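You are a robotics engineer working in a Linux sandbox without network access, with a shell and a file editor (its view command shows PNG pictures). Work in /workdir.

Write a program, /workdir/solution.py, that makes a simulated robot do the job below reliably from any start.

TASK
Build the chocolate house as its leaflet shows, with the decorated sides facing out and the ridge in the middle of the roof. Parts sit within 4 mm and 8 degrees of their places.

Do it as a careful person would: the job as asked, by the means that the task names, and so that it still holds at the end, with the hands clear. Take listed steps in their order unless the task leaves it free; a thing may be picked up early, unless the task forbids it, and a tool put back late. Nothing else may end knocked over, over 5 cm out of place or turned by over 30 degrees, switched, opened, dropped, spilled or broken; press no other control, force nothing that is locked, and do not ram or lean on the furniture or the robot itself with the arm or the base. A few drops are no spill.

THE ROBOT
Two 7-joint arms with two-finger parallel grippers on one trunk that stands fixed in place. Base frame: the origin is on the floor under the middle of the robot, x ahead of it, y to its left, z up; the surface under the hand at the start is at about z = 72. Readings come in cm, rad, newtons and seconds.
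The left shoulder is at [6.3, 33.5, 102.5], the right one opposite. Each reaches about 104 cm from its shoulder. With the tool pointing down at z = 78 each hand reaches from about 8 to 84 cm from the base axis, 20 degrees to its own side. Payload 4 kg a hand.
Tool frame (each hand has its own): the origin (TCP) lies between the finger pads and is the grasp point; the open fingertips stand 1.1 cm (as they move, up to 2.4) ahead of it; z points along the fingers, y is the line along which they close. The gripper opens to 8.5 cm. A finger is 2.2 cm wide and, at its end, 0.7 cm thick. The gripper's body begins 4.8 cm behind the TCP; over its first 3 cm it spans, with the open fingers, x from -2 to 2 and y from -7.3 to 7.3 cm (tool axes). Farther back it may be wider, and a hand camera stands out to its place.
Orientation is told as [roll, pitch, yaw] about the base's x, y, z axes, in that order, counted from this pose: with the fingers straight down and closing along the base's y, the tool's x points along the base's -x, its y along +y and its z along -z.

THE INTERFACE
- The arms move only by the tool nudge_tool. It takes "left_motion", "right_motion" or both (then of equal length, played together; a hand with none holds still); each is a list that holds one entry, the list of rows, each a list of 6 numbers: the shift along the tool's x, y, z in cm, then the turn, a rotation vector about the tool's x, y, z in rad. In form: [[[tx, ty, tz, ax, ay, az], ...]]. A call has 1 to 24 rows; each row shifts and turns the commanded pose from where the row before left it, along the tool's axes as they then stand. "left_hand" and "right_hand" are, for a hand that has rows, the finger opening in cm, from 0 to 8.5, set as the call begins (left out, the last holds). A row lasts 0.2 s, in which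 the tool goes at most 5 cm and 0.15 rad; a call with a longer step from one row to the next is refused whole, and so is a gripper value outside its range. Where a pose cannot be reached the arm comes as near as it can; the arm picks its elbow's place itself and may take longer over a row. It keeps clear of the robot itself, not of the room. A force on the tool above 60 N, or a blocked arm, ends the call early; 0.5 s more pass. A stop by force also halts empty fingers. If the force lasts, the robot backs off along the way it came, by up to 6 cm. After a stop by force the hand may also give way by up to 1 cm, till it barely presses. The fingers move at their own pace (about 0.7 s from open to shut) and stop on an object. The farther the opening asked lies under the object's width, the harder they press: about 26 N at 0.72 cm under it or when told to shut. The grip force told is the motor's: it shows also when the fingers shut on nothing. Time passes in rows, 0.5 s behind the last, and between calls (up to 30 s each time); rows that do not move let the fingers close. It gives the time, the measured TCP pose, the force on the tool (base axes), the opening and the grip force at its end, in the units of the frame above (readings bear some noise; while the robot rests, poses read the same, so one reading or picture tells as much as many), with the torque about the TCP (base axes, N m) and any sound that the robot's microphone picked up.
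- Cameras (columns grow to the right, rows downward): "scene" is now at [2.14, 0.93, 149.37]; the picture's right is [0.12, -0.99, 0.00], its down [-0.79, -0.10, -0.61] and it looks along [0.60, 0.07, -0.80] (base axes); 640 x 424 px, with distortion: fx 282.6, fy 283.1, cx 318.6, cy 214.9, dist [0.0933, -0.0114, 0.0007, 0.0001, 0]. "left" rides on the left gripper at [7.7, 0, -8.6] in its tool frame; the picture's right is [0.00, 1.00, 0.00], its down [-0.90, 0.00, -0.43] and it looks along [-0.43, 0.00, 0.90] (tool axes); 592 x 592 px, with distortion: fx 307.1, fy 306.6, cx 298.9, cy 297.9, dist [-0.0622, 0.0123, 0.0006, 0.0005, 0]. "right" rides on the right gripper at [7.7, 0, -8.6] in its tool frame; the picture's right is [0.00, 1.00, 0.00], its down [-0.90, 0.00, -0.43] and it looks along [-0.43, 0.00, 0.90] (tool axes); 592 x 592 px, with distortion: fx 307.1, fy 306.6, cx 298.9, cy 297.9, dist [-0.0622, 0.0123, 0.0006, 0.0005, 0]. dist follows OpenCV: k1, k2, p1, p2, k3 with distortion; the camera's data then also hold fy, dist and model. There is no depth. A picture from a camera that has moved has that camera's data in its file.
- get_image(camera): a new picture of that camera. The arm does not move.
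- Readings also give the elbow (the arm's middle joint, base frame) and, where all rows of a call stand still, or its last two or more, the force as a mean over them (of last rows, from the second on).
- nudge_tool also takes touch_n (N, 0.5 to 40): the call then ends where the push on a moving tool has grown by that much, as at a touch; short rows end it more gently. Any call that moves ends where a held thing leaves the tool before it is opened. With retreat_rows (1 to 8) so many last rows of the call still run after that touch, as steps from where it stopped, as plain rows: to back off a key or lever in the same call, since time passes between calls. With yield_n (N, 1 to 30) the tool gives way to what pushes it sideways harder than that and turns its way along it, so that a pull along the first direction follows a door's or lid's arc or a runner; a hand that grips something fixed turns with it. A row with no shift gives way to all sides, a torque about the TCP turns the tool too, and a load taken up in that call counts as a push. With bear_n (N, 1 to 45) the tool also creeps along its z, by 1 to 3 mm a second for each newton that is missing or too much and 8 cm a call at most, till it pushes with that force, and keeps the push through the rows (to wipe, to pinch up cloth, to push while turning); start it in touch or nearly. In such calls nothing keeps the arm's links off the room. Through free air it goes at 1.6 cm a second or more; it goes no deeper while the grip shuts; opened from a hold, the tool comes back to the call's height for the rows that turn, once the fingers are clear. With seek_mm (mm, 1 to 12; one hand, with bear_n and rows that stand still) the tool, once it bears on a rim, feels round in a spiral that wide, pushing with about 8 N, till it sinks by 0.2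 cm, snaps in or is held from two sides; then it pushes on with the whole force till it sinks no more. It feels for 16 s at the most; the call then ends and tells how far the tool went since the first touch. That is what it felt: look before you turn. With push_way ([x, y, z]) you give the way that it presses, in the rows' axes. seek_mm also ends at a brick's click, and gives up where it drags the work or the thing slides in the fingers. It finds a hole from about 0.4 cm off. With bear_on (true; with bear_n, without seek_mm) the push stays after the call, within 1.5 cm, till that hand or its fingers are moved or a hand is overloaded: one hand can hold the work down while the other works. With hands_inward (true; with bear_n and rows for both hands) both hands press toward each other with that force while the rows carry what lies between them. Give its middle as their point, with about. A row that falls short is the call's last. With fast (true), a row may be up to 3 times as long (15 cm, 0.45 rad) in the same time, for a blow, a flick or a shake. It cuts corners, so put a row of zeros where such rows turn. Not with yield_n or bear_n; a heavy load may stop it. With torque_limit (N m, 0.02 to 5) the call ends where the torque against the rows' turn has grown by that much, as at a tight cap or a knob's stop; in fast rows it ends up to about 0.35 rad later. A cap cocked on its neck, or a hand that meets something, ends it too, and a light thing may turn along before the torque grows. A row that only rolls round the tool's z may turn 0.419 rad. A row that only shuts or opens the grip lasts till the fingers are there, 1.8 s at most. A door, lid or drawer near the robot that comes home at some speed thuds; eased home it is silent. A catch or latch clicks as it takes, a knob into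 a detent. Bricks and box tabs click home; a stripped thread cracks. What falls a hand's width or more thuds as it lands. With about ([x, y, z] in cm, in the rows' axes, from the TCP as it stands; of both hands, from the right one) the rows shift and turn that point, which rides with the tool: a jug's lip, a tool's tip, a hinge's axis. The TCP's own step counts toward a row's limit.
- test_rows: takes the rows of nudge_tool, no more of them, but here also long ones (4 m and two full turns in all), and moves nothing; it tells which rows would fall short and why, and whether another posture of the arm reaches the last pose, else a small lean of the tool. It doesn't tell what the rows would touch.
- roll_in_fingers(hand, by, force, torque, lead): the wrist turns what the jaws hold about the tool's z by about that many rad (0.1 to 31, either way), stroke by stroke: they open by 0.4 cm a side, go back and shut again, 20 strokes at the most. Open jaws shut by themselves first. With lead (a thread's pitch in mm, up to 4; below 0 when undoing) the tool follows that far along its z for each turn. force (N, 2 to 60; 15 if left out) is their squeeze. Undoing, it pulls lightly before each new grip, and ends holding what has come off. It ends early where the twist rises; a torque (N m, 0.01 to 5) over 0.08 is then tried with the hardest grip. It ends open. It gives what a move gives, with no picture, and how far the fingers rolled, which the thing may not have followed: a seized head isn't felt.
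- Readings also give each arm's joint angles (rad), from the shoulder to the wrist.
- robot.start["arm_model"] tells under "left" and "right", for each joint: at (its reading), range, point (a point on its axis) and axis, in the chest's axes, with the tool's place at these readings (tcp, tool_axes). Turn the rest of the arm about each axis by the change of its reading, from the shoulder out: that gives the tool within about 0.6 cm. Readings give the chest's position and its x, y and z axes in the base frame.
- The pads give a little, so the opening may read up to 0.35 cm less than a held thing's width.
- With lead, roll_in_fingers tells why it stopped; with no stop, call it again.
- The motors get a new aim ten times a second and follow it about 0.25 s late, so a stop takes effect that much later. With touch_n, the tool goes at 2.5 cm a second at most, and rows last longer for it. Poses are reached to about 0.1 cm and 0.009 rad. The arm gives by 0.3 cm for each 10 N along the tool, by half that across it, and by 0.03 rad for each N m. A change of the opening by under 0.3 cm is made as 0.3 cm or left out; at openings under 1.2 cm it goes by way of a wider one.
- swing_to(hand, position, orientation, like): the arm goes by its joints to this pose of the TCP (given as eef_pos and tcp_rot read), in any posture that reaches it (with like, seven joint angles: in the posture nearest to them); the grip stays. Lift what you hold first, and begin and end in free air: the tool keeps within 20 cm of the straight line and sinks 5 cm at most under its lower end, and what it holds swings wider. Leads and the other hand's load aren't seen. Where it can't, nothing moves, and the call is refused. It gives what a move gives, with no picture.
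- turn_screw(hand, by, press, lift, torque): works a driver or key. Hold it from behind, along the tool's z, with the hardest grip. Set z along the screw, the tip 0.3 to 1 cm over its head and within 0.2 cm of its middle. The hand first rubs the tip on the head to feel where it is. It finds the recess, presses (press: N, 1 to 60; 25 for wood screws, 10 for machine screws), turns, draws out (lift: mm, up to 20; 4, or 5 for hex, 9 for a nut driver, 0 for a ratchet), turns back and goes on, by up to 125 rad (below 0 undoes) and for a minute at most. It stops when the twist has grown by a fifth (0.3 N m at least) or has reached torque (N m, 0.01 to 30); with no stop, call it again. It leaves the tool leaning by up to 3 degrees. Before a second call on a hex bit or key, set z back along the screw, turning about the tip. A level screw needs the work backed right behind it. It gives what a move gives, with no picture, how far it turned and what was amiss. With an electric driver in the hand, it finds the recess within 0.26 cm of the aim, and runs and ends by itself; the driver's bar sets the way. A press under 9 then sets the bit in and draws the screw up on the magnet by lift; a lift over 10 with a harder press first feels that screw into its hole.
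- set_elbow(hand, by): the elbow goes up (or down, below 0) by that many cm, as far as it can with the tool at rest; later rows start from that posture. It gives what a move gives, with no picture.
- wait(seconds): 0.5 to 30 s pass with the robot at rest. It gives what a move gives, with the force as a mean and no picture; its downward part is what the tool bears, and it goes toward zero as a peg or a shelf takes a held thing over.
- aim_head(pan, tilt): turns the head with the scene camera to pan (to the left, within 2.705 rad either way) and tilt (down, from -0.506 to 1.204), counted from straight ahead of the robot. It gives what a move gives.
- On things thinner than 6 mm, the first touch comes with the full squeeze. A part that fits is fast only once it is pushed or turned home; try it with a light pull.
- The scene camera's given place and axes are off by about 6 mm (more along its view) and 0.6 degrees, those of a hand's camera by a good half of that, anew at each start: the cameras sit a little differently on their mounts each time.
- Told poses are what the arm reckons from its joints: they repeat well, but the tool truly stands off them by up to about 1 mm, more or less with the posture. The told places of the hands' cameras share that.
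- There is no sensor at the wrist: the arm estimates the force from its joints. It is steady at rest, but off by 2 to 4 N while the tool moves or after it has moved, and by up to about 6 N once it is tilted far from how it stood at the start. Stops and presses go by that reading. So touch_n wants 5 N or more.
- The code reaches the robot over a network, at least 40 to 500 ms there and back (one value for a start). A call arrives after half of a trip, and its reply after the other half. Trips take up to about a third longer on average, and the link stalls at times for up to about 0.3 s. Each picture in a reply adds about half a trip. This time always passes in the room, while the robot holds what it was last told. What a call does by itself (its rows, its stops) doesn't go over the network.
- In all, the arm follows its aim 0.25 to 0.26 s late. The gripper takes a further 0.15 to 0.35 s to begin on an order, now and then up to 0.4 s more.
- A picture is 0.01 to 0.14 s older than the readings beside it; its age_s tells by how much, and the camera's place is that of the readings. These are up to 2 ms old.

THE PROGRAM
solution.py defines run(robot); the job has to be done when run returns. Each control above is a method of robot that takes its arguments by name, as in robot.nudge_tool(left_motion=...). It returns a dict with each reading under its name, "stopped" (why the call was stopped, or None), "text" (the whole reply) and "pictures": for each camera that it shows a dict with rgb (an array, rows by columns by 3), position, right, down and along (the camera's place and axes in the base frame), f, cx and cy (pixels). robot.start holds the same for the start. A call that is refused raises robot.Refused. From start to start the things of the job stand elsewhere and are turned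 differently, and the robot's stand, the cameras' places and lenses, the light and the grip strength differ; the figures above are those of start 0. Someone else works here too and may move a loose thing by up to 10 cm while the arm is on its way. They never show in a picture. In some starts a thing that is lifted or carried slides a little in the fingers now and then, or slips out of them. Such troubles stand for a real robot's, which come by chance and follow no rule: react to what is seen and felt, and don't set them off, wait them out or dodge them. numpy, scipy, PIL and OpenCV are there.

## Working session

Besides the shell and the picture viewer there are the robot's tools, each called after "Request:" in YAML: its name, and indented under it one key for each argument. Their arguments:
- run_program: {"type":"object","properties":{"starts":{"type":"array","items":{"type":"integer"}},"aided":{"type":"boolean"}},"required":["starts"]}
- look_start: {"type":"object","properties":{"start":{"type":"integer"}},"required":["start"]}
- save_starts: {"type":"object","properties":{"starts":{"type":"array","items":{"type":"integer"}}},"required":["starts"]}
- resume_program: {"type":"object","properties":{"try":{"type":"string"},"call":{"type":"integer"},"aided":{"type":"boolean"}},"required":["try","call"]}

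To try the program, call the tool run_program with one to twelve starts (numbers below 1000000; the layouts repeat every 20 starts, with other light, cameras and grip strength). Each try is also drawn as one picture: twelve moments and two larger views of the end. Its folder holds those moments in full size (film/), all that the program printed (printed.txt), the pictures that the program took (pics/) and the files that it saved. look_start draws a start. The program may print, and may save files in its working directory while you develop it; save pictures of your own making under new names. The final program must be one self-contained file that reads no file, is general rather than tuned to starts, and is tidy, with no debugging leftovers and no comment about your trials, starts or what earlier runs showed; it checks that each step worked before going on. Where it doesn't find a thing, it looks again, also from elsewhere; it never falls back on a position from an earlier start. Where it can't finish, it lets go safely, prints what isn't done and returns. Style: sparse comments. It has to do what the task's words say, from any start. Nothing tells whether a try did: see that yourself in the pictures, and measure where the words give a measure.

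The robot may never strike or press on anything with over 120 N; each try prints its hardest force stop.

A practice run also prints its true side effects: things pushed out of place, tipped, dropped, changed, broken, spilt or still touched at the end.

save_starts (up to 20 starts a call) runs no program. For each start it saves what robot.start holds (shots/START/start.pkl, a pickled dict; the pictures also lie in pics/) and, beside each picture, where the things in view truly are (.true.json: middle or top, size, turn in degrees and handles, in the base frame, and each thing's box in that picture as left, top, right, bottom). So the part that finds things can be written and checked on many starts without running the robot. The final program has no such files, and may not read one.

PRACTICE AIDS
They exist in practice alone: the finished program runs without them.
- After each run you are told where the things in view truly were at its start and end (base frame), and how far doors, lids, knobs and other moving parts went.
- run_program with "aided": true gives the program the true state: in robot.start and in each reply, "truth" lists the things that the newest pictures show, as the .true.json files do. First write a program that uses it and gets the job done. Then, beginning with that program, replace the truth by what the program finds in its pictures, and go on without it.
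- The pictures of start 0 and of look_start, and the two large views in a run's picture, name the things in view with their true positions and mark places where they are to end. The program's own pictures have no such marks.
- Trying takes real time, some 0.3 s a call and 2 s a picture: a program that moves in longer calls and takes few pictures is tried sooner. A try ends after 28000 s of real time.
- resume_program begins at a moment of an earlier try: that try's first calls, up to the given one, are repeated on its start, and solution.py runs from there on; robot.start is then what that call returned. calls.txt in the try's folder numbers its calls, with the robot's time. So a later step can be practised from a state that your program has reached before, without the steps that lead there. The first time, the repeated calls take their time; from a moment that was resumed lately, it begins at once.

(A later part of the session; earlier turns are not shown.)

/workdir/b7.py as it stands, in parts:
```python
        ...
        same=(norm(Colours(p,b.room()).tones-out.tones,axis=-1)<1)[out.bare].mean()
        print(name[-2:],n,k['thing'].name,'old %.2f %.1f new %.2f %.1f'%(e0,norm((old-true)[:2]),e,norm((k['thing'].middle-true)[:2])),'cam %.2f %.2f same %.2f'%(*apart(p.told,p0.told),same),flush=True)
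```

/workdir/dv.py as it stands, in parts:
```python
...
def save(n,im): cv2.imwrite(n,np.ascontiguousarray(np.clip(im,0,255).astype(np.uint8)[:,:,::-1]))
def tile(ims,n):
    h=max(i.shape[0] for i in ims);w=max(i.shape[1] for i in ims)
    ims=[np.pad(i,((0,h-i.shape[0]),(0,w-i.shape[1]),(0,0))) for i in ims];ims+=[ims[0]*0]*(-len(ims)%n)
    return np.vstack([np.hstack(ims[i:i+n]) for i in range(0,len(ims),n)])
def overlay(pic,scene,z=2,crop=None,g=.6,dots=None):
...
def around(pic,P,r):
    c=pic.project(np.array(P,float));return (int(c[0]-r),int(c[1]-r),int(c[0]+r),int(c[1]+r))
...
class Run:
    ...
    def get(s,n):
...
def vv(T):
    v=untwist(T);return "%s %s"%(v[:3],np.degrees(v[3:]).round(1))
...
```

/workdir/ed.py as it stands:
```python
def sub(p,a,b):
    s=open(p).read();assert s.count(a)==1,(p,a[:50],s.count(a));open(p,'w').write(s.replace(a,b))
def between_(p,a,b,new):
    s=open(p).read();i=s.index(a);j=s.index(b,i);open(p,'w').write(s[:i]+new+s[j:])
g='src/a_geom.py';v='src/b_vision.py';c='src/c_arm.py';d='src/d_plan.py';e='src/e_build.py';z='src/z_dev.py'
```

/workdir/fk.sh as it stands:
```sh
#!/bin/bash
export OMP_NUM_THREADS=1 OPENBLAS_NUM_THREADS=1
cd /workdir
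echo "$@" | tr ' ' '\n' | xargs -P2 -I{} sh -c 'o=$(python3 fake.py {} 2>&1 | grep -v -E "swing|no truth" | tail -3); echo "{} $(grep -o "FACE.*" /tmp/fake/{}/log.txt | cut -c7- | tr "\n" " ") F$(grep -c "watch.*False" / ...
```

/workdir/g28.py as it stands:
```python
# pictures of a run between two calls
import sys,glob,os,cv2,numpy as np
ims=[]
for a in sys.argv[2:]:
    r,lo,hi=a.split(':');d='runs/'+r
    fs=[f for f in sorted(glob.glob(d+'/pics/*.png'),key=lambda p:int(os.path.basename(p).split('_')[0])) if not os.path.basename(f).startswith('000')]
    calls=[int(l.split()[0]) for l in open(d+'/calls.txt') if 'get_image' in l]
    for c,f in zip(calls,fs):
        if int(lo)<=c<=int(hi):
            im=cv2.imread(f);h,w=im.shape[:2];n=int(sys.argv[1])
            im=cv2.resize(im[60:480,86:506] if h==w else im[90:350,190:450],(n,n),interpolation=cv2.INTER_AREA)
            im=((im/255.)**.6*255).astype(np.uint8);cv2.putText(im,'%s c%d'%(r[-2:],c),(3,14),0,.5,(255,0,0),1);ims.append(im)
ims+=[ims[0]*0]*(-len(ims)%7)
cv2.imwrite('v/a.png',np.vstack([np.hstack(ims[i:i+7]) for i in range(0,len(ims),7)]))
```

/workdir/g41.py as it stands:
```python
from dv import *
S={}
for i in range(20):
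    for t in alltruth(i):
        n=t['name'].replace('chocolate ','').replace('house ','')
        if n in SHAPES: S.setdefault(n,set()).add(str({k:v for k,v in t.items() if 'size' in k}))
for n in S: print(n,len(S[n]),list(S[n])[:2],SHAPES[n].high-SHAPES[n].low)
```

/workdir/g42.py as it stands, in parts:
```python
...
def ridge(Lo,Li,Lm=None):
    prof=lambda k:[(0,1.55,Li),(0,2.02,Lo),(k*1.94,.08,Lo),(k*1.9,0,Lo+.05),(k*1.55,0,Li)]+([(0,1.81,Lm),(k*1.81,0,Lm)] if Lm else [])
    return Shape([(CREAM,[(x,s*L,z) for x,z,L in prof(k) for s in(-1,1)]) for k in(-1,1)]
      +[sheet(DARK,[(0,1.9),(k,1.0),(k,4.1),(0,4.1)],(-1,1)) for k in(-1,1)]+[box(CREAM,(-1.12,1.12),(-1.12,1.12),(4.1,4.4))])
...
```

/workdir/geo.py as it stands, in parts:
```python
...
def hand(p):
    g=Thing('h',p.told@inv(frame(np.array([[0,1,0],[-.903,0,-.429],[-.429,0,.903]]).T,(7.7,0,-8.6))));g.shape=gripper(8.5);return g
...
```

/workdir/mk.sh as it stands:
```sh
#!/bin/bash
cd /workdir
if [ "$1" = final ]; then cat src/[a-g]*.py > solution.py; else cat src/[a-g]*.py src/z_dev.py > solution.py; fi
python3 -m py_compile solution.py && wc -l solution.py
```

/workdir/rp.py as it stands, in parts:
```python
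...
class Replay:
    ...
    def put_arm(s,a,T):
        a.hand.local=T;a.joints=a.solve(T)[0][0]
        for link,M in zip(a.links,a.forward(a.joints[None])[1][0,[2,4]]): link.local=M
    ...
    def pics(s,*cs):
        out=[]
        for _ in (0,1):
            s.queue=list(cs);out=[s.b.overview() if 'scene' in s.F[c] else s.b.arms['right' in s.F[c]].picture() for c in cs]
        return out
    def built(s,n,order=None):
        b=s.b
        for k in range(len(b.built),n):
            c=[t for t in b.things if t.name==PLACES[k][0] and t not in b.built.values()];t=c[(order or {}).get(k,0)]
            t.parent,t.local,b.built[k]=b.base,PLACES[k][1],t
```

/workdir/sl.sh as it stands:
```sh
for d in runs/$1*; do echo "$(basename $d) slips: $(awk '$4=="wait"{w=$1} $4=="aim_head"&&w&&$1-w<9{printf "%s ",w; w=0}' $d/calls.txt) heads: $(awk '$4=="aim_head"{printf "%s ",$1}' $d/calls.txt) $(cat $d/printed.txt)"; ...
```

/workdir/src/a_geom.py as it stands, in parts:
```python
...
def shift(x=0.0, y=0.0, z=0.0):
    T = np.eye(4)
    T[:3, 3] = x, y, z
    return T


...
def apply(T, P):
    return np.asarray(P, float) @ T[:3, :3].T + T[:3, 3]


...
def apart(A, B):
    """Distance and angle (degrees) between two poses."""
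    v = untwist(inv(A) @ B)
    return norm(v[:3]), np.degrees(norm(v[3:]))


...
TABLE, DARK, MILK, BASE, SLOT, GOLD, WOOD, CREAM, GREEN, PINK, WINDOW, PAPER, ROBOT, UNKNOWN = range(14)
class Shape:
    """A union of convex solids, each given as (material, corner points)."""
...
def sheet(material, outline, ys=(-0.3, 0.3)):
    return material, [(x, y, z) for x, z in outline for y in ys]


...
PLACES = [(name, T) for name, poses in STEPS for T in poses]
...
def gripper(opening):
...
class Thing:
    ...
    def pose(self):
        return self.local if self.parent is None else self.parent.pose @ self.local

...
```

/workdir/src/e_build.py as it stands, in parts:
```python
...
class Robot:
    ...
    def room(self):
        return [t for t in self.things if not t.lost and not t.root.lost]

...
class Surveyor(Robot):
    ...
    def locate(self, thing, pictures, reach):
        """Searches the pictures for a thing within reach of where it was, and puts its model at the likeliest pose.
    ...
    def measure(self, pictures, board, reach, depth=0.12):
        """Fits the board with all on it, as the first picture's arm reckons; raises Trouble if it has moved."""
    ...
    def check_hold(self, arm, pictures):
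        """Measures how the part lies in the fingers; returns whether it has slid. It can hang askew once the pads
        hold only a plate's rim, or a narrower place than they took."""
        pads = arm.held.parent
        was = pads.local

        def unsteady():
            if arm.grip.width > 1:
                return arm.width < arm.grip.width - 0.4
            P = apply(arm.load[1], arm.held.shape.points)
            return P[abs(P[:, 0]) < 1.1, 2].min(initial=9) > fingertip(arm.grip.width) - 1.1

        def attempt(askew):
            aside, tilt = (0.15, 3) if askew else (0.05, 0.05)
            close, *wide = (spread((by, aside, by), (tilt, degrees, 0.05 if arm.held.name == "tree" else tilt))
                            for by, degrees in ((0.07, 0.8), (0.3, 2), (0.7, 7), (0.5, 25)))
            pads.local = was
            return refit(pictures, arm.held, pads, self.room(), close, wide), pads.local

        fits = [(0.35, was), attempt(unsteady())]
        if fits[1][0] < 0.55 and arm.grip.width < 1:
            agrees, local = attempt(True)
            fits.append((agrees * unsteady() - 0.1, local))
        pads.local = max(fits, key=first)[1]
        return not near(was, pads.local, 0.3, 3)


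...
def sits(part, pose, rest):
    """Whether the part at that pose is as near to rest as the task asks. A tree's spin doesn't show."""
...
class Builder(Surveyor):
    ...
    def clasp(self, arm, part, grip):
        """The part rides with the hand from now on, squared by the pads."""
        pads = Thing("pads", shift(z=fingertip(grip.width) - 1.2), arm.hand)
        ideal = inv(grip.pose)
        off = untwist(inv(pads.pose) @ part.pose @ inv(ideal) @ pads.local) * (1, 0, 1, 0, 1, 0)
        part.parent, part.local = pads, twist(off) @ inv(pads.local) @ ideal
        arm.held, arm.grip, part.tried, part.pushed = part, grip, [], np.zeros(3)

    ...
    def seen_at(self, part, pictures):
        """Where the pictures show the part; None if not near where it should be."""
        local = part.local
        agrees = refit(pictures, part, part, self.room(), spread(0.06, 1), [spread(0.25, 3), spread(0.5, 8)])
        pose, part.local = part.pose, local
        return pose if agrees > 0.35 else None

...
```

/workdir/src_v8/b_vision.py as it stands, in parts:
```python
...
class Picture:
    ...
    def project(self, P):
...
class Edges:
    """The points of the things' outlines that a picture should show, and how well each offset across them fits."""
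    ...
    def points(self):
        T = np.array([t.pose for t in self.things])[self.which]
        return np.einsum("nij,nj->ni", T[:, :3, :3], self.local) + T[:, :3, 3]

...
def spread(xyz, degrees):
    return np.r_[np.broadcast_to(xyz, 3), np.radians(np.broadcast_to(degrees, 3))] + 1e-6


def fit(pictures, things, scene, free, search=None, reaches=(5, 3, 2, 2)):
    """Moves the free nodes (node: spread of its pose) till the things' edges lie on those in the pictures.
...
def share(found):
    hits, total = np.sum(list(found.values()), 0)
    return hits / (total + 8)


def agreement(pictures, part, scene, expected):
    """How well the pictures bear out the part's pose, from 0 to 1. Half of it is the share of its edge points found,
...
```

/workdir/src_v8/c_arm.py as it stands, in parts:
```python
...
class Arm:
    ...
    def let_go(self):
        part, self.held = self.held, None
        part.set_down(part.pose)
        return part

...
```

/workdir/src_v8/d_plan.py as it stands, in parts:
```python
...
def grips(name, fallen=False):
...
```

```bash
cd /workdir && cat > e1.py <<'E'
from ed import *
between_(g,'''    "ridge": Shape([sheet(CREAM''','''                   + [sheet(DARK, [(0, 1.9)''','''    "ridge": Shape([(CREAM, [(k * x, end * y, z) for end in (-1, 1) for x, y, z in (
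        (0, 6, 1.55), (0, 6, 1.81), (0, 5.85, 2.02), (1.94, 5.85, 0.08), (1.9, 5.9, 0), (1.81, 6, 0), (1.55, 6, 0))])
                    for k in (-1, 1)]
''')
E
python3 e1.py; cat > g44.py <<'E'
from rp import *
r=Replay('033_start842');b=r.b;r.built(7);ridge=b.things[-1];arm=b.arms[1]
print([r.F[c][-12:] for c in (262,265,268,272,273,275,276,279,280,283,284)])
arm.hand.shape=gripper(3.6)
for c in (262,265):
    P=r.pics(c);b.measure(P,ridge,.6)
grip=min(grips('ridge'),key=lambda g:sum(apart(ridge.pose@g.pose,arm.pose)));print(apart(ridge.pose@grip.pose,arm.pose),grip.pose)
b.clasp(arm,ridge,grip);arm.width=2.1;arm.hand.shape=gripper(2.1);pads=ridge.parent;p0=pads.local
for c in (272,275,279):
    P=r.pics(c,c+1);b.measure(P,b.base,.6 if c==272 else .25);s=b.check_hold(arm,P)
    print(c,s,'%.2f'%agreement(P,ridge,b.room(),0),vv(inv(p0)@pads.local),'| vs seat',vv(inv(b.base.pose@PLACES[7][1])@ridge.pose))
arm.let_go();r.built(8);arm.hand.shape=gripper(3.6)
cs=sorted(r.F)[-2:]
for pair in ((283,284),cs):
    P=r.pics(*pair);b.measure(P,b.base,.25);T=b.seen_at(ridge,P);print(pair,vv(inv(ridge.pose)@T))
    l=ridge.local;f=fit(P,[ridge],b.room(),{ridge:spread((.05,.25,.05),1)},[ridge]);print('  free',vv(inv(l)@ridge.local),share(f));ridge.local=l
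E
OMP_NUM_THREADS=1 timeout 560 python3 g44.py
```

```text
['304_left.png', '307_left.png', '10_right.png', '315_left.png', '16_right.png', '318_left.png', '19_right.png', '322_left.png', '23_right.png', '326_left.png', '27_right.png']Traceback (most recent call last):
  File "/workdir/g44.py", line 6, in <module>
    P=r.pics(c);b.measure(P,ridge,.6)
                ~~~~~~~~~^^^^^^^^^^^^
  File "e_build.py", line 252, in measure
dv.Trouble: the ridge is not where it was
```

```bash
cd /workdir && bash sl.sh 033_start842; python3 - <<'E'
from ed import *
p='g44.py'
sub(p,"arm=b.arms[1]","arm=b.arms[0]")
sub(p,"    P=r.pics(c);b.measure(P,ridge,.6)\n","    P=r.pics(c);print(ridge.middle,b.locate(ridge,P,14) if c==262 else 0,ridge.middle);b.measure(P,ridge,.6)\n")
E
OMP_NUM_THREADS=1 timeout 560 python3 g44.py; python3 g28.py 300 runs/033_start842:304:327 2>&1 | tail -1
```

```text
033_start842 slips:  heads: 7 9 11 13 15 34  
['304_left.png', '307_left.png', '10_right.png', '315_left.png', '16_right.png', '318_left.png', '19_right.png', '322_left.png', '23_right.png', '326_left.png', '27_right.png']
[ 30.68 -14.8   74.2 ] 0 [ 30.68 -14.8   74.2 ]
FileNotFoundError: [Errno 2] No such file or directory: 'runs/runs/033_start842/calls.txt'Traceback (most recent call last):
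  File "/workdir/g44.py", line 6, in <module>
    P=r.pics(c);print(ridge.middle,b.locate(ridge,P,14) if c==262 else 0,ridge.middle);b.measure(P,ridge,.6)
                                                                                       ~~~~~~~~~^^^^^^^^^^^^
  File "e_build.py", line 252, in measure
dv.Trouble: the ridge is not where it was
```

```bash
cd /workdir && cat g28.py; python3 g28.py 250 033_start842:228:285
```

```text
# pictures of a run between two calls
import sys,glob,os,cv2,numpy as np
ims=[]
for a in sys.argv[2:]:
    r,lo,hi=a.split(':');d='runs/'+r
    fs=[f for f in sorted(glob.glob(d+'/pics/*.png'),key=lambda p:int(os.path.basename(p).split('_')[0])) if not os.path.basename(f).startswith('000')]
    calls=[int(l.split()[0]) for l in open(d+'/calls.txt') if 'get_image' in l]
    for c,f in zip(calls,fs):
        if int(lo)<=c<=int(hi):
            im=cv2.imread(f);h,w=im.shape[:2];n=int(sys.argv[1])
            im=cv2.resize(im[60:480,86:506] if h==w else im[90:350,190:450],(n,n),interpolation=cv2.INTER_AREA)
            im=((im/255.)**.6*255).astype(np.uint8);cv2.putText(im,'%s c%d'%(r[-2:],c),(3,14),0,.5,(255,0,0),1);ims.append(im)
ims+=[ims[0]*0]*(-len(ims)%7)
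cv2.imwrite('v/a.png',np.vstack([np.hstack(ims[i:i+7]) for i in range(0,len(ims),7)]))
```

View /workdir/v/a.png

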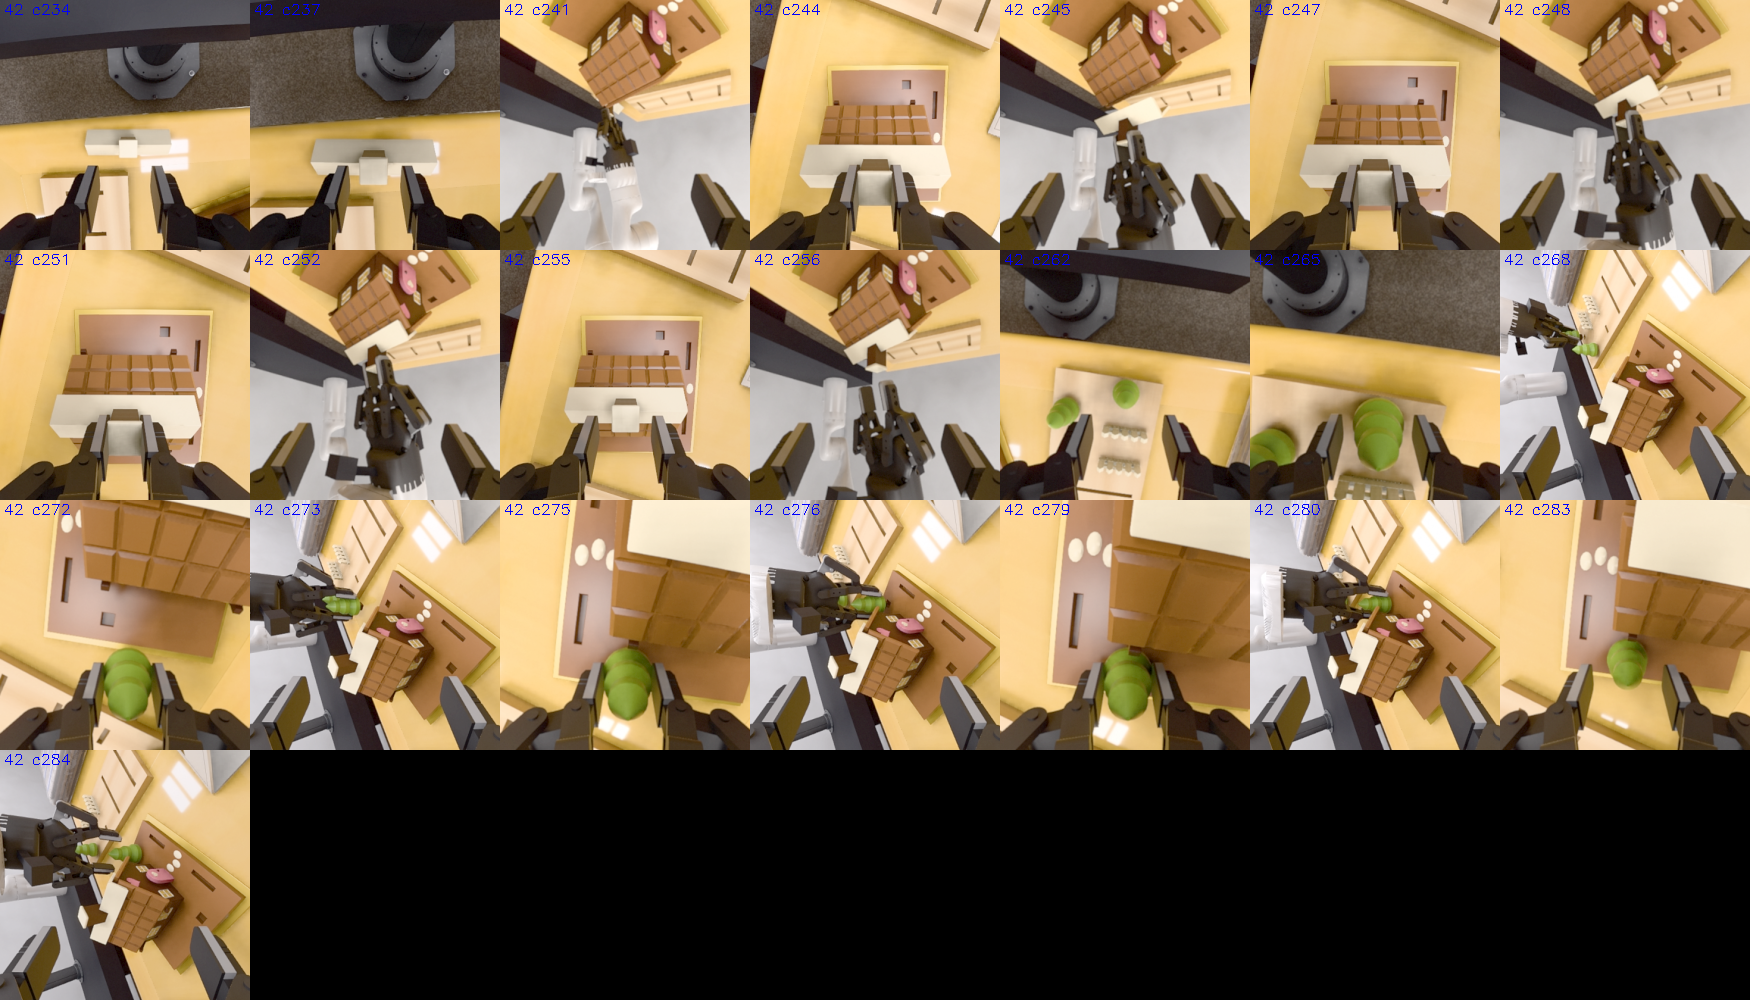

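```bash
cd /workdir && cat > g44.py <<'E'
from rp import *
r=Replay('033_start842');b=r.b;r.built(7);ridge=b.things[-1];arm=b.arms[1]
arm.hand.shape=gripper(3.6)
for c in (234,237):
    P=r.pics(c);b.measure(P,ridge,.6)
grip=min(grips('ridge'),key=lambda g:sum(apart(ridge.pose@g.pose,arm.pose)));print(apart(ridge.pose@grip.pose,arm.pose))
b.clasp(arm,ridge,grip);arm.width=2.1;arm.hand.shape=gripper(2.1);pads=ridge.parent;p0=pads.local
for c in (244,247,251):
    P=r.pics(c,c+1);b.measure(P,b.base,.6 if c==244 else .25);s=b.check_hold(arm,P)
    print(c,s,'%.2f'%agreement(P,ridge,b.room(),0),vv(inv(p0)@pads.local),'| vs seat',vv(inv(b.base.pose@PLACES[7][1])@ridge.pose))
arm.let_go();r.built(8);arm.hand.shape=gripper(3.6)
cs=sorted(r.F)[-2:]
for pair in ((255,256),cs):
    if pair is cs:r.built(12)
    P=r.pics(*pair);b.measure(P,b.base,.25);T=b.seen_at(ridge,P);print(pair,vv(inv(ridge.pose)@T))
    l=ridge.local;f=fit(P,[ridge],b.room(),{ridge:spread((.05,.25,.05),1)},[ridge]);print('  free',vv(inv(l)@ridge.local),share(f));ridge.local=l
    for y in np.arange(-.6,.61,.1):
        ridge.local=l@shift(y=y);print('%.1f:%.2f'%(y,agreement(P,ridge,b.room(),0)),end=' ')
    ridge.local=l;print()
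E
OMP_NUM_THREADS=1 timeout 560 python3 g44.py
```

```text
Traceback (most recent call last):
  File "/workdir/g44.py", line 5, in <module>
    P=r.pics(c);b.measure(P,ridge,.6)
                ~~~~~~~~~^^^^^^^^^^^^
  File "e_build.py", line 254, in measure
dv.Trouble: the ridge has moved
```

```bash
cd /workdir && python3 - <<'E'
from ed import *
sub('g44.py',"    P=r.pics(c);b.measure(P,ridge,.6)\n","    P=r.pics(c);w=ridge.local\n    with suppress(Trouble):b.measure(P,ridge,.6)\n    print(vv(w),vv(ridge.local))\n")
E
OMP_NUM_THREADS=1 timeout 560 python3 g44.py; sed -n 215,237p runs/033_start842/calls.txt | tr '\n' ';'
```

```text
[-0.  0.  0.] [  0.   -0.  176.2] [ 0.01 -0.    0.13] [ -0.2   0.  176.2]
[ 0.01 -0.    0.13] [ -0.2   0.  176.2] [-0.01 -0.02  0.05] [  0.2   1.  176.1]
(np.float64(2.1687610678403084), np.float64(0.6480243781838472))
244 True 0.57 [ 0.81  0.01 -3.18] [-0.   0.8 -0. ] | vs seat [-0.02  0.    3.6 ] [-0.3  0.2 -0.8]
247 False 0.69 [ 0.83  0.12 -3.22] [-0.1  0.8  0. ] | vs seat [-0.03  0.17  0.81] [-0.3  0.1 -0.2]
251 False 0.71 [ 0.84  0.15 -3.22] [-0.1  0.8  0. ] | vs seat [-0.05  0.21  0.08] [ 0.1 -0.1 -0.1]
(255, 256) [0.01 0.05 0.01] [ 0.2 -0.   0. ]
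  free [0.01 0.18 0.02] [-0.1 -0.   0.1] 0.8368580060422961
-0.6:0.43 -0.5:0.42 -0.4:0.40 -0.3:0.41 -0.2:0.43 -0.1:0.39 -0.0:0.56 0.1:0.67 0.2:0.64 0.3:0.55 0.4:0.51 0.5:0.38 0.6:0.35 
[378, 380] [-0.05  0.29  0.15] [-0.2  0.2 -0.2]
  free [-0.03  0.28  0.11] [-0.4  0.2 -0.2] 0.803125
-0.6:0.28 -0.5:0.28 -0.4:0.29 -0.3:0.30 -0.2:0.31 -0.1:0.33 -0.0:0.36 0.1:0.41 0.2:0.41 0.3:0.46 0.4:0.46 0.5:0.38 0.6:0.32 
215 496.7 s get_image;216 497.2 s get_image;217 503.5 s nudge_tool;218 503.9 s get_image;219 504.5 s get_image;220 507.5 s nudge_tool;221 509.4 s nudge_tool;222 509.8 s get_image;223 510.3 s get_image;224 514.3 s nudge_tool;225 516.5 s nudge_tool;226 516.9 s get_image;227 517.5 s get_image;228 523.6 s nudge_tool;229 527.8 s nudge_tool;230 530.1 s nudge_tool;231 533.5 s nudge_tool;232 539.1 s nudge_tool;233 543.8 s nudge_tool;234 544.2 s get_image;235 545.9 s nudge_tool;236 548.6 s nudge_tool;237 549.1 s get_image;
```

```bash
cd /workdir && python3 - <<'E'
from ed import *
sub('g44.py',"b.measure(P,ridge,.6)","b.measure(P,ridge.root,.6)")
sub('g44.py',"key=lambda g:sum(apart(ridge.pose@g.pose,arm.pose)));print(apart(ridge.pose@grip.pose,arm.pose))","key=lambda g:sum(apart(ridge.pose@g.pose@g.away,arm.pose)));print(apart(ridge.pose@grip.pose@grip.away,arm.pose));r.put_arm(arm,ridge.pose@grip.pose)")
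sub('g44.py',"arm.let_go()","""    ims+=[overlay(P[0],b.room(),5,around(P[0],apply(ridge.pose,(0,k*6,1)),48)) for k in (-1,1)]
    l=pads.local
    for y in np.arange(-.4,.41,.1):
        pads.local=shift(y=y-l[1,3])@l;print('%.1f:%.2f/%.2f'%(y,agreement(P[:1],ridge,b.room(),0),agreement(P[1:],ridge,b.room(),0)),end=' ')
    pads.local=l;print()
save('v/a.png',tile(ims[:4],4));print(vv(arm.mount.local))
arm.let_go()""")
sub('g44.py',"arm.hand.shape=gripper(3.6)\nfor c","ims=[];arm.hand.shape=gripper(3.6)\nfor c")
E
OMP_NUM_THREADS=1 timeout 560 python3 g44.py
```

```text
[-0.  0.  0.] [  0.   -0.  176.2] [-0.  0.  0.] [  0.   -0.  176.2]
[-0.  0.  0.] [  0.   -0.  176.2] [-0.  0.  0.] [  0.   -0.  176.2]
(np.float64(0.17671966159872818), np.float64(0.291518602006006))
244 False 0.43 [ 0.03 -0.02  0.02] [0.  0.9 0. ] | vs seat [0.   0.03 3.68] [-0.2 -0.3 -0.8]
-0.4:0.34/0.39 -0.3:0.34/0.32 -0.2:0.40/0.27 -0.1:0.49/0.28 -0.0:0.44/0.37 0.1:0.46/0.52 0.2:0.45/0.59 0.3:0.45/0.60 0.4:0.37/0.30 
247 False 0.71 [0.02 0.11 0.08] [-0.   0.6  0. ] | vs seat [-0.04  0.18  0.79] [-0.3  0.1 -0.2]
-0.4:0.34/0.37 -0.3:0.33/0.38 -0.2:0.36/0.39 -0.1:0.48/0.42 -0.0:0.46/0.72 0.1:0.66/0.63 0.2:0.59/0.68 0.3:0.58/0.48 0.4:0.47/0.40 
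251 False 0.70 [0.03 0.12 0.07] [-0.1  0.6  0. ] | vs seat [-0.05  0.24  0.06] [ 0.1 -0.1 -0.1]
-0.4:0.34/0.47 -0.3:0.32/0.38 -0.2:0.34/0.40 -0.1:0.48/0.44 -0.0:0.49/0.61 0.1:0.68/0.60 0.2:0.64/0.64 0.3:0.58/0.39 0.4:0.48/0.39 
[ 0.27 -0.12  0.51] [ 0.2 -0.2 -0.2]
(255, 256) [0.01 0.05 0.01] [ 0.2 -0.   0. ]
  free [0.01 0.18 0.02] [-0.1 -0.   0.1] 0.8338368580060423
-0.6:0.43 -0.5:0.42 -0.4:0.40 -0.3:0.41 -0.2:0.43 -0.1:0.39 -0.0:0.56 0.1:0.67 0.2:0.64 0.3:0.55 0.4:0.51 0.5:0.38 0.6:0.35 
[378, 380] [-0.05  0.29  0.16] [-0.2  0.2 -0.2]
  free [-0.03  0.28  0.11] [-0.4  0.2 -0.2] 0.8025078369905956
-0.6:0.29 -0.5:0.28 -0.4:0.29 -0.3:0.30 -0.2:0.31 -0.1:0.33 -0.0:0.36 0.1:0.41 0.2:0.41 0.3:0.46 0.4:0.46 0.5:0.38 0.6:0.32 
```

View /workdir/v/a.png

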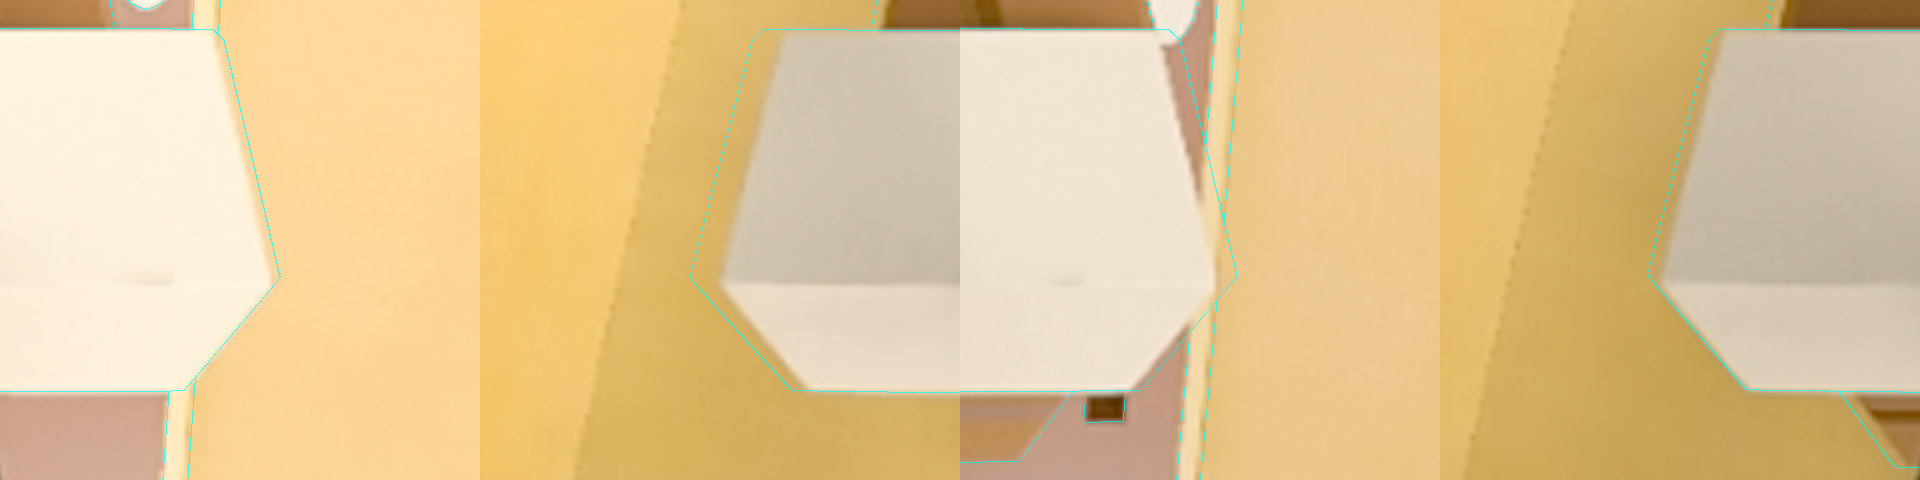

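```bash
cd /workdir && python3 g41.py | grep -E "ridge|slab"; cat > g45.py <<'E'
from g42 import *
V=[(6,6),(5.85,6,6),(5.8,6),(5.7,6),(5.7,5.7)]
S=[ridge(*v) for v in V];n=0
for d in sorted(glob.glob('runs/01[5-9]*')+glob.glob('runs/030*')):
    if not os.path.exists(d+'/snaps.pkl'):continue
    r=Run(d[5:]);H=[n for n,(tag,x) in r.snaps.items() if tag=='hold' and dict(x['@dict'])['arm']['held']['name']=='ridge']
    if len(H)<2:continue
    k=r.get(H[1]);b,arm,P=k['b'],k['arm'],k['pictures'];t=arm.held;t.shape=S[1]
    fit(P,[t],b.room(),{t.parent:spread((.15,.02,.15),(.05,1,.05)),P[1].slack:spread(.07,0)})
    row=[]
    for s in S:
        t.shape=s;o=[]
        for p in P:
            e=Edges(p,[t],b.room());Q=e.points();off,st=e.measure(7)
            for sg in(-1,1):
                sl=((p.project(Q+.01*sg*t.pose[:3,1])-e.pixels)*e.normal).sum(1)/.01
                m=(e.local[:,1]*sg>5.65)&(abs(sl)>5)&(st>4)
                o.append(np.median(off[m]/sl[m]) if m.sum()>2 else np.nan)
        row.append(np.array(o))
    print(d[5:],'along ' if abs(arm.grip.pose[1,1])>.9 else 'across','%.2f'%arm.mount.local[2,3],*row[1:4],flush=True)
E
OMP_NUM_THREADS=1 timeout 560 python3 g45.py | sort -k2,2
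```

```text
roof slab 1 ["{'size': [12.0, 1.1, 6.9]}"] [12.   1.1  6.9]
ridge 1 ["{'size': [3.9, 12.0, 4.4]}"] [ 3.88 12.    4.4 ]
015_start46 across -0.47 [ 0.03  0.   -0.01  0.02] [0.11 0.12 0.09 0.1 ] [0.2  0.08 0.11 0.08]
015_start47 across 0.78 [ 0.08  0.   -0.    0.01] [0.12 0.01 0.04 0.06] [0.23 0.01 0.05 0.11]
017_start60 across -0.34 [0.01 0.01 0.01 0.06] [0.   0.06 0.02 0.13] [0.   0.16 0.01 0.18]
018_start64 across -0.29 [0.01 0.02 0.08 0.09] [0.   0.07 0.05 0.15] [0.   0.17 0.07 0.21]
018_start65 across -0.23 [0.01 0.27 0.08 0.03] [0.01 0.34 0.17 0.05] [0.01 0.38 0.13 0.05]
018_start67 across 0.00 [ 0.01 -0.    0.    0.01] [0.06 0.01 0.03 0.12] [0.17 0.01 0.03 0.12]
018_start68 across -0.35 [0.02 0.01 0.01 0.01] [0.07 0.   0.1  0.01] [0.18 0.   0.1  0.02]
018_start70 across -0.00 [0.03 0.01 0.01 0.02] [0.08 0.   0.08 0.04] [0.17 0.   0.08 0.05]
030_start55 across -0.17 [0.14 0.   0.12 0.02] [ 0.18  0.01  0.17 -0.01] [ 0.27  0.01  0.24 -0.  ]
030_start65 across -0.23 [0.01 0.4  0.06 0.02] [0.01 0.44 0.15 0.03] [0.01 0.43 0.11 0.04]
015_start48 along  -0.28 [-0.04 -0.03  0.02 -0.02] [ 0.02  0.06  0.08 -0.02] [ 0.02  0.04  0.16 -0.01]
015_start50 along  0.40 [-0.02 -0.01 -0.11  0.01] [ 0.05  0.07 -0.13  0.12] [ 0.13  0.15 -0.12  0.16]
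015_start51 along  -0.27 [-0.15 -0.21 -0.01 -0.33] [-0.06 -0.12  0.09 -0.34] [-0.02 -0.13  0.14 -0.32]
015_start52 along  -0.46 [-0.03 -0.   -0.01 -0.17] [ 0.04  0.08  0.05 -0.07] [0.12 0.15 0.15 0.01]
015_start53 along  0.41 [-0.06 -0.    0.01 -0.05] [ 0.05  0.08  0.1  -0.05] [ 0.11  0.13  0.14 -0.06]
015_start54 along  0.48 [-0.01 -0.   -0.09 -0.04] [ 0.06  0.07 -0.09  0.01] [ 0.14  0.15 -0.09  0.11]
017_start58 along  0.39 [-0.11 -0.04 -0.08  0.01] [-0.01  0.05 -0.1   0.08] [ 0.04  0.1  -0.09  0.14]
017_start59 along  0.70 [-0.15  0.06 -0.08  0.07] [-0.08  0.13 -0.08  0.14] [-0.02  0.2  -0.09  0.18]
017_start61 along  -0.33 [-0.   -0.09  0.02 -0.13] [ 0.07  0.    0.1  -0.01] [ 0.14  0.07  0.17 -0.13]
018_start66 along  -0.01 [ 0.01 -0.03  0.07 -0.1 ] [0.07 0.06 0.31 0.01] [-0.01  0.05  0.67 -0.06]
018_start69 along  -0.71 [-0.04 -0.04 -0.01  0.02] [ 0.04  0.05 -0.    0.06] [ 0.03  0.04 -0.    0.16]
018_start71 along  0.15 [-0.05 -0.03 -0.04  0.02] [ 0.04  0.06 -0.01  0.11] [0.03 0.05 0.02 0.16]
018_start72 along  -0.07 [-0.03  0.   -0.   -0.23] [ 0.05  0.08  0.05 -0.03] [ 0.12  0.15  0.13 -0.02]
018_start73 along  0.18 [-0.03 -0.    0.09 -0.09] [ 0.07  0.07  0.06 -0.1 ] [ 0.12  0.13  0.11 -0.09]
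030_start69 along  -0.71 [-0.04 -0.03 -0.01  0.01] [ 0.03  0.06 -0.01  0.06] [ 0.03  0.05 -0.01  0.16]
030_start71 along  0.15 [-0.12  0.1  -0.1   0.03] [-0.02  0.15 -0.1   0.14] [ 0.04  0.25 -0.05  0.18]
030_start72 along  -0.07 [-0.01 -0.   -0.02 -0.13] [ 0.07  0.06  0.06 -0.03] [0.13 0.14 0.13 0.01]
030_start73 along  0.19 [-0.09 -0.   -0.01 -0.1 ] [-0.01  0.08  0.08 -0.1 ] [ 0.05  0.15  0.12 -0.1 ]
```

```bash
cd /workdir && cat > g46.py <<'E'
from rp import *
r=Replay('033_start842');b=r.b;r.built(7);ridge=b.things[-1];arm=b.arms[1]
print([vv(a.mount.local) for a in b.arms])
ims=[];arm.hand.shape=gripper(3.6)
for c in (234,237):
    P=r.pics(c);b.measure(P,ridge.root,.6);print(vv(ridge.pose),agreement(P,ridge,b.room(),0))
    l=ridge.local;f=fit(P,[ridge],b.room(),{ridge:spread((.4,.4,.4),.3)},[ridge]);print('  free',vv(inv(l)@ridge.local),share(f));ridge.local=l
ims+=[overlay(P[0],b.room(),5,around(P[0],apply(ridge.pose,e),48)) for e in ((0,-6,1),(0,0,3),(0,6,1))]
grip=min(grips('ridge'),key=lambda g:sum(apart(ridge.pose@g.pose@g.away,arm.pose)));r.put_arm(arm,ridge.pose@grip.pose)
b.clasp(arm,ridge,grip);arm.width=2.1;arm.hand.shape=gripper(2.1);pads=ridge.parent;p0=pads.local
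for c in (244,247,251):
    P=r.pics(c,c+1);b.measure(P,b.base,.6 if c==244 else .25);print(c,vv(b.base.pose),vv(P[1].slack.local))
    for Q in (P,P[:1],P[1:]):
        pads.local=p0;f=fit(Q,[ridge],b.room(),{pads:spread((.3,.15,.3),(1,2,1))},[pads])
        print('   %.2f %.2f'%(share(f),agreement(Q,ridge,b.room(),0)),vv(inv(p0)@pads.local),'| vs seat',vv(inv(b.base.pose@PLACES[7][1])@ridge.pose))
        if c==247 and len(Q)==1 and Q[0] is P[0]: ims+=[overlay(P[0],b.room(),5,around(P[0],apply(ridge.pose,e),48)) for e in ((0,-6,1),(0,0,3),(0,6,1))]
save('v/a.png',tile(ims,3))
E
OMP_NUM_THREADS=1 timeout 560 python3 g46.py
```

```text
['[ 0.07 -0.04  0.13] [-0.3 -0.1 -0.1]', '[ 0.27 -0.12  0.51] [ 0.2 -0.2 -0.2]']
[ 30.67 -14.58  72.12] [ -0.1   0.  176.2] 0.7136789822829861
  free [-0.  0.  0.] [ 0.  0. -0.] 0.8484848484848485
[ 30.72 -14.59  72.05] [  0.1  -0.  176.2] 0.7466893833921597
  free [ 0. -0.  0.] [-0. -0.  0.] 0.7841726618705036
244 [49.    3.61 73.63] [  0.4   0.  108.7] [-0.02 -0.03 -0.  ] [-0.1  0.3 -0.9]
   0.82 0.64 [ 0.1   0.31 -0.06] [0.2 0.5 0. ] | vs seat [ 0.02 -0.29  3.77] [-0.   0.2 -0.7]
   0.79 0.64 [-0.04  0.04  0.18] [-0.2  0.8 -0. ] | vs seat [-0.03 -0.06  3.5 ] [-0.4 -0.2 -0.8]
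   0.88 0.70 [-0.12  0.04 -0.02] [0.2 0.5 0.1] | vs seat [-0.18 -0.02  3.67] [ 0.   0.1 -0.8]
247 [48.99  3.58 73.62] [  0.4   0.  108.6] [-0.1  -0.03  0.13] [ 0.1  0.3 -0.6]
   0.86 0.73 [0.04 0.14 0.05] [-0.1  0.5 -0. ] | vs seat [-0.03  0.15  0.82] [-0.4  0.1 -0.2]
   0.80 0.65 [-0.04  0.08  0.18] [0.1 0.8 0.1] | vs seat [-0.06  0.22  0.67] [-0.1 -0.1 -0.3]
   0.91 0.81 [ 0.02 -0.03  0.06] [-0.3  0.  -0.8] | vs seat [-0.08  0.29  0.81] [-0.8  0.6  0.5]
251 [49.01  3.6  73.64] [  0.3   0.  108.6] [-0.14 -0.04  0.1 ] [ 0.   0.4 -0.5]
   0.85 0.73 [0.04 0.06 0.06] [-0.2  0.5 -0.1] | vs seat [-0.06  0.28  0.08] [-0.  -0.1 -0.1]
   0.79 0.66 [-0.04  0.09  0.18] [0.1 0.8 0.1] | vs seat [-0.08  0.28 -0.06] [ 0.4 -0.4 -0.2]
   0.89 0.80 [ 0.06 -0.01  0.05] [-0.3 -0.2 -0.7] | vs seat [-0.09  0.33  0.09] [-0.3  0.7  0.5]
```

View /workdir/v/a.png

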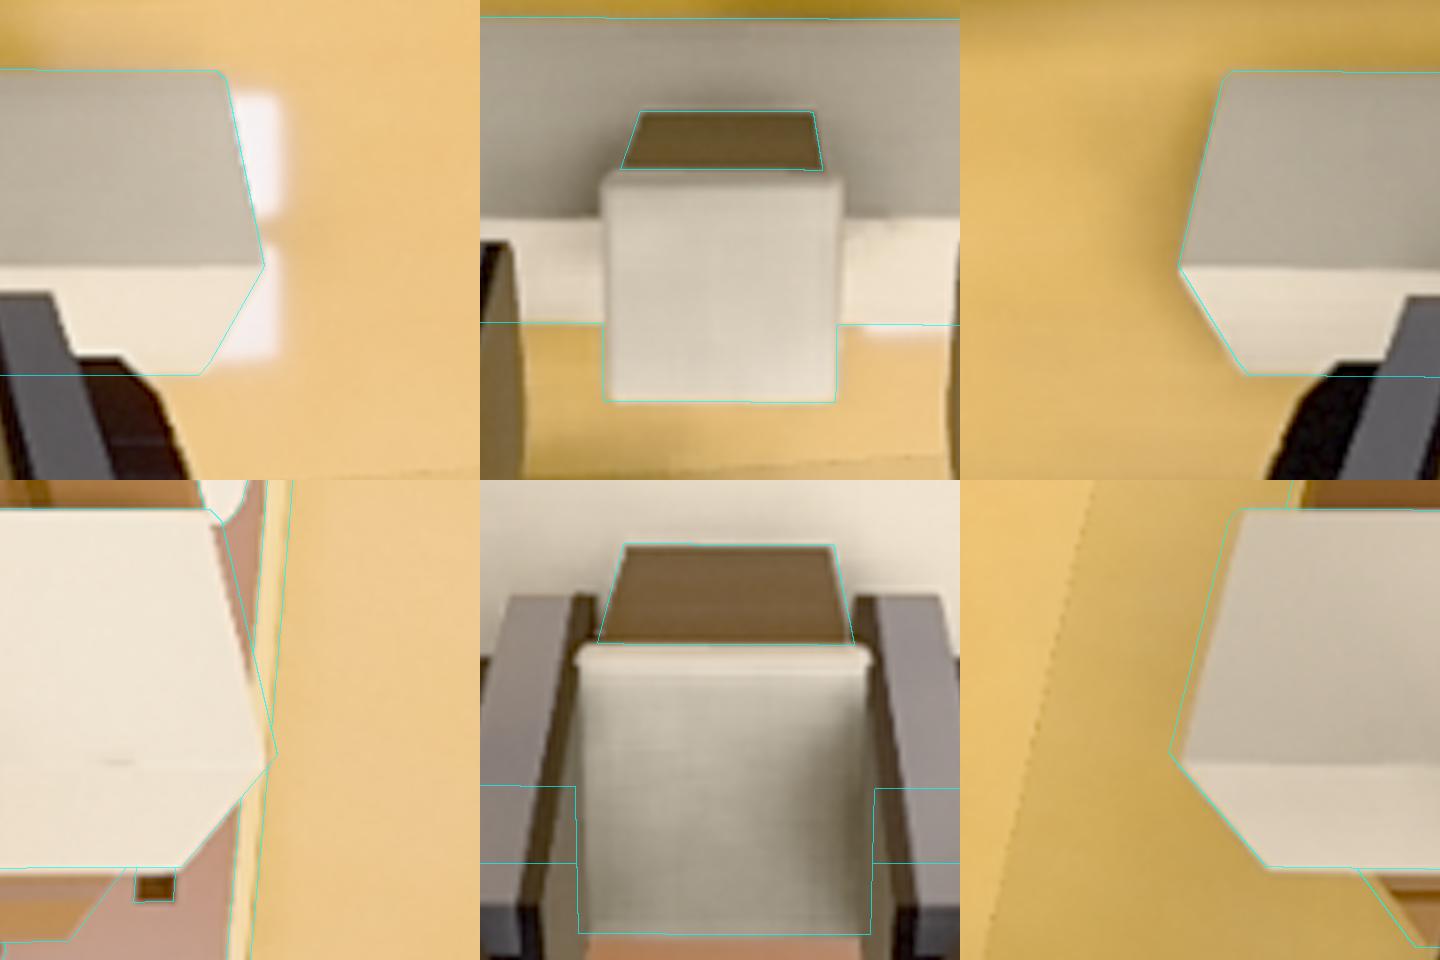

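```bash
cd /workdir && cat > e1.py <<'E'
from ed import *
sub(e,'''        hold only a plate's rim, or a narrower place than they took."""
        pads = arm.held.parent
        was = pads.local
''','''        hold only a plate's rim, or a narrower place than they took. The pads centre the ridge better than its ends show."""
        pads, name = arm.held.parent, arm.held.name
        was = pads.local
''')
sub(e,'''(0.15, 3) if askew else (0.05, 0.05)''','''(0.15, 3) if askew else (0 if name == "ridge" else 0.05, 0.05)''')
sub(e,'''0.05 if arm.held.name == "tree" else tilt''','''0.05 if name == "tree" else tilt''')
E
python3 e1.py; (OMP_NUM_THREADS=1 timeout 560 python3 g44.py | grep -v ":0") & ./mk.sh; timeout 550 ./fk.sh 14; wait; awk 'length>130' src/[a-g]*.py | wc -l
```

```text
2172 solution.py
[-0.  0.  0.] [  0.   -0.  176.2] [-0.  0.  0.] [  0.   -0.  176.2]
[-0.  0.  0.] [  0.   -0.  176.2] [-0.  0.  0.] [  0.   -0.  176.2]
(np.float64(0.17671966159872818), np.float64(0.291518602006006))
244 False 0.34 [0.04 0.   0.06] [ 0.   0.5 -0. ] | vs seat [-0.01  0.    3.64] [-0.2  0.2 -0.8]
247 False 0.65 [ 0.03 -0.    0.06] [0.  0.5 0. ] | vs seat [-0.03  0.29  0.81] [-0.2  0.1 -0.2]
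251 False 0.61 [0.04 0.   0.06] [0.  0.5 0. ] | vs seat [-0.05  0.36  0.08] [ 0.2 -0.1 -0.1]
[ 0.27 -0.12  0.51] [ 0.2 -0.2 -0.2]
(255, 256) [0.01 0.05 0.01] [ 0.2 -0.1  0. ]
  free [0.01 0.18 0.02] [-0.1 -0.   0.1] 0.8398791540785498
[378, 380] [-0.05  0.3   0.16] [-0.2  0.2 -0.2]
  free [-0.03  0.28  0.11] [-0.4  0.2 -0.2] 0.8025078369905956
14 .86 .77 .63 .50 .79 .96 .62 .73 .78 .71 .21 .39  F0 DEV built 12 calls 375 pics 146 sim 0s real 45s cpu 45s
0
```

```bash
cd /workdir && grep -n "snap(" src/z_dev.py; cat > g47.py <<'E'
from rp import *
import sys
for d in sorted(glob.glob('runs/033*'))[int(sys.argv[1])::2]:
    try:
        r=Replay(d[5:]);b=r.b;r.built(12);ridge=b.things[-1]
        for a in b.arms:a.hand.shape=gripper(8.5)
        P=r.pics(*sorted(r.F)[-2:])
        for _ in range(2):
            with suppress(Trouble):b.measure(P,b.base,.6)
        T=b.seen_at(ridge,P);print(d,T is not None and vv(inv(ridge.pose)@T),sits(ridge,T,ridge.pose),flush=True)
    except Exception as x:print(d,repr(x))
E
export OMP_NUM_THREADS=1; timeout 560 python3 g47.py 0 & timeout 560 python3 g47.py 1; wait
```

```text
runs/033_start800 [-0.04 -0.04  0.1 ] [-0.2 -0.1 -0.2] True
runs/033_start821 [-0.03 -0.03  0.1 ] [-0.   0.1 -0.1] True
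runs/033_start863 [ 0.04 -0.03  0.1 ] [-0.  -0.1  0.1] True
runs/033_start842 [-0.02  0.07  0.05] [0.4 0.3 0.2] True
runs/033_start905 [ 0.04 -0.04  0.1 ] [ 0.  -0.1  0.1] True
runs/033_start884 [-0.01 -0.    0.02] [-0.  0. -0.] True
runs/033_start947 [ 0.01 -0.    0.03] [ 0.1 -0.   0. ] True
runs/033_start926 [-0.03 -0.05  0.08] [-0.1  0.2 -0.1] True
runs/033_start989 [ 0.02 -0.05  0.05] [-0.1 -0.1  0. ] True
runs/033_start968 [-0.02  0.29  0.12] [ 0.4  0.1 -0.1] False
```

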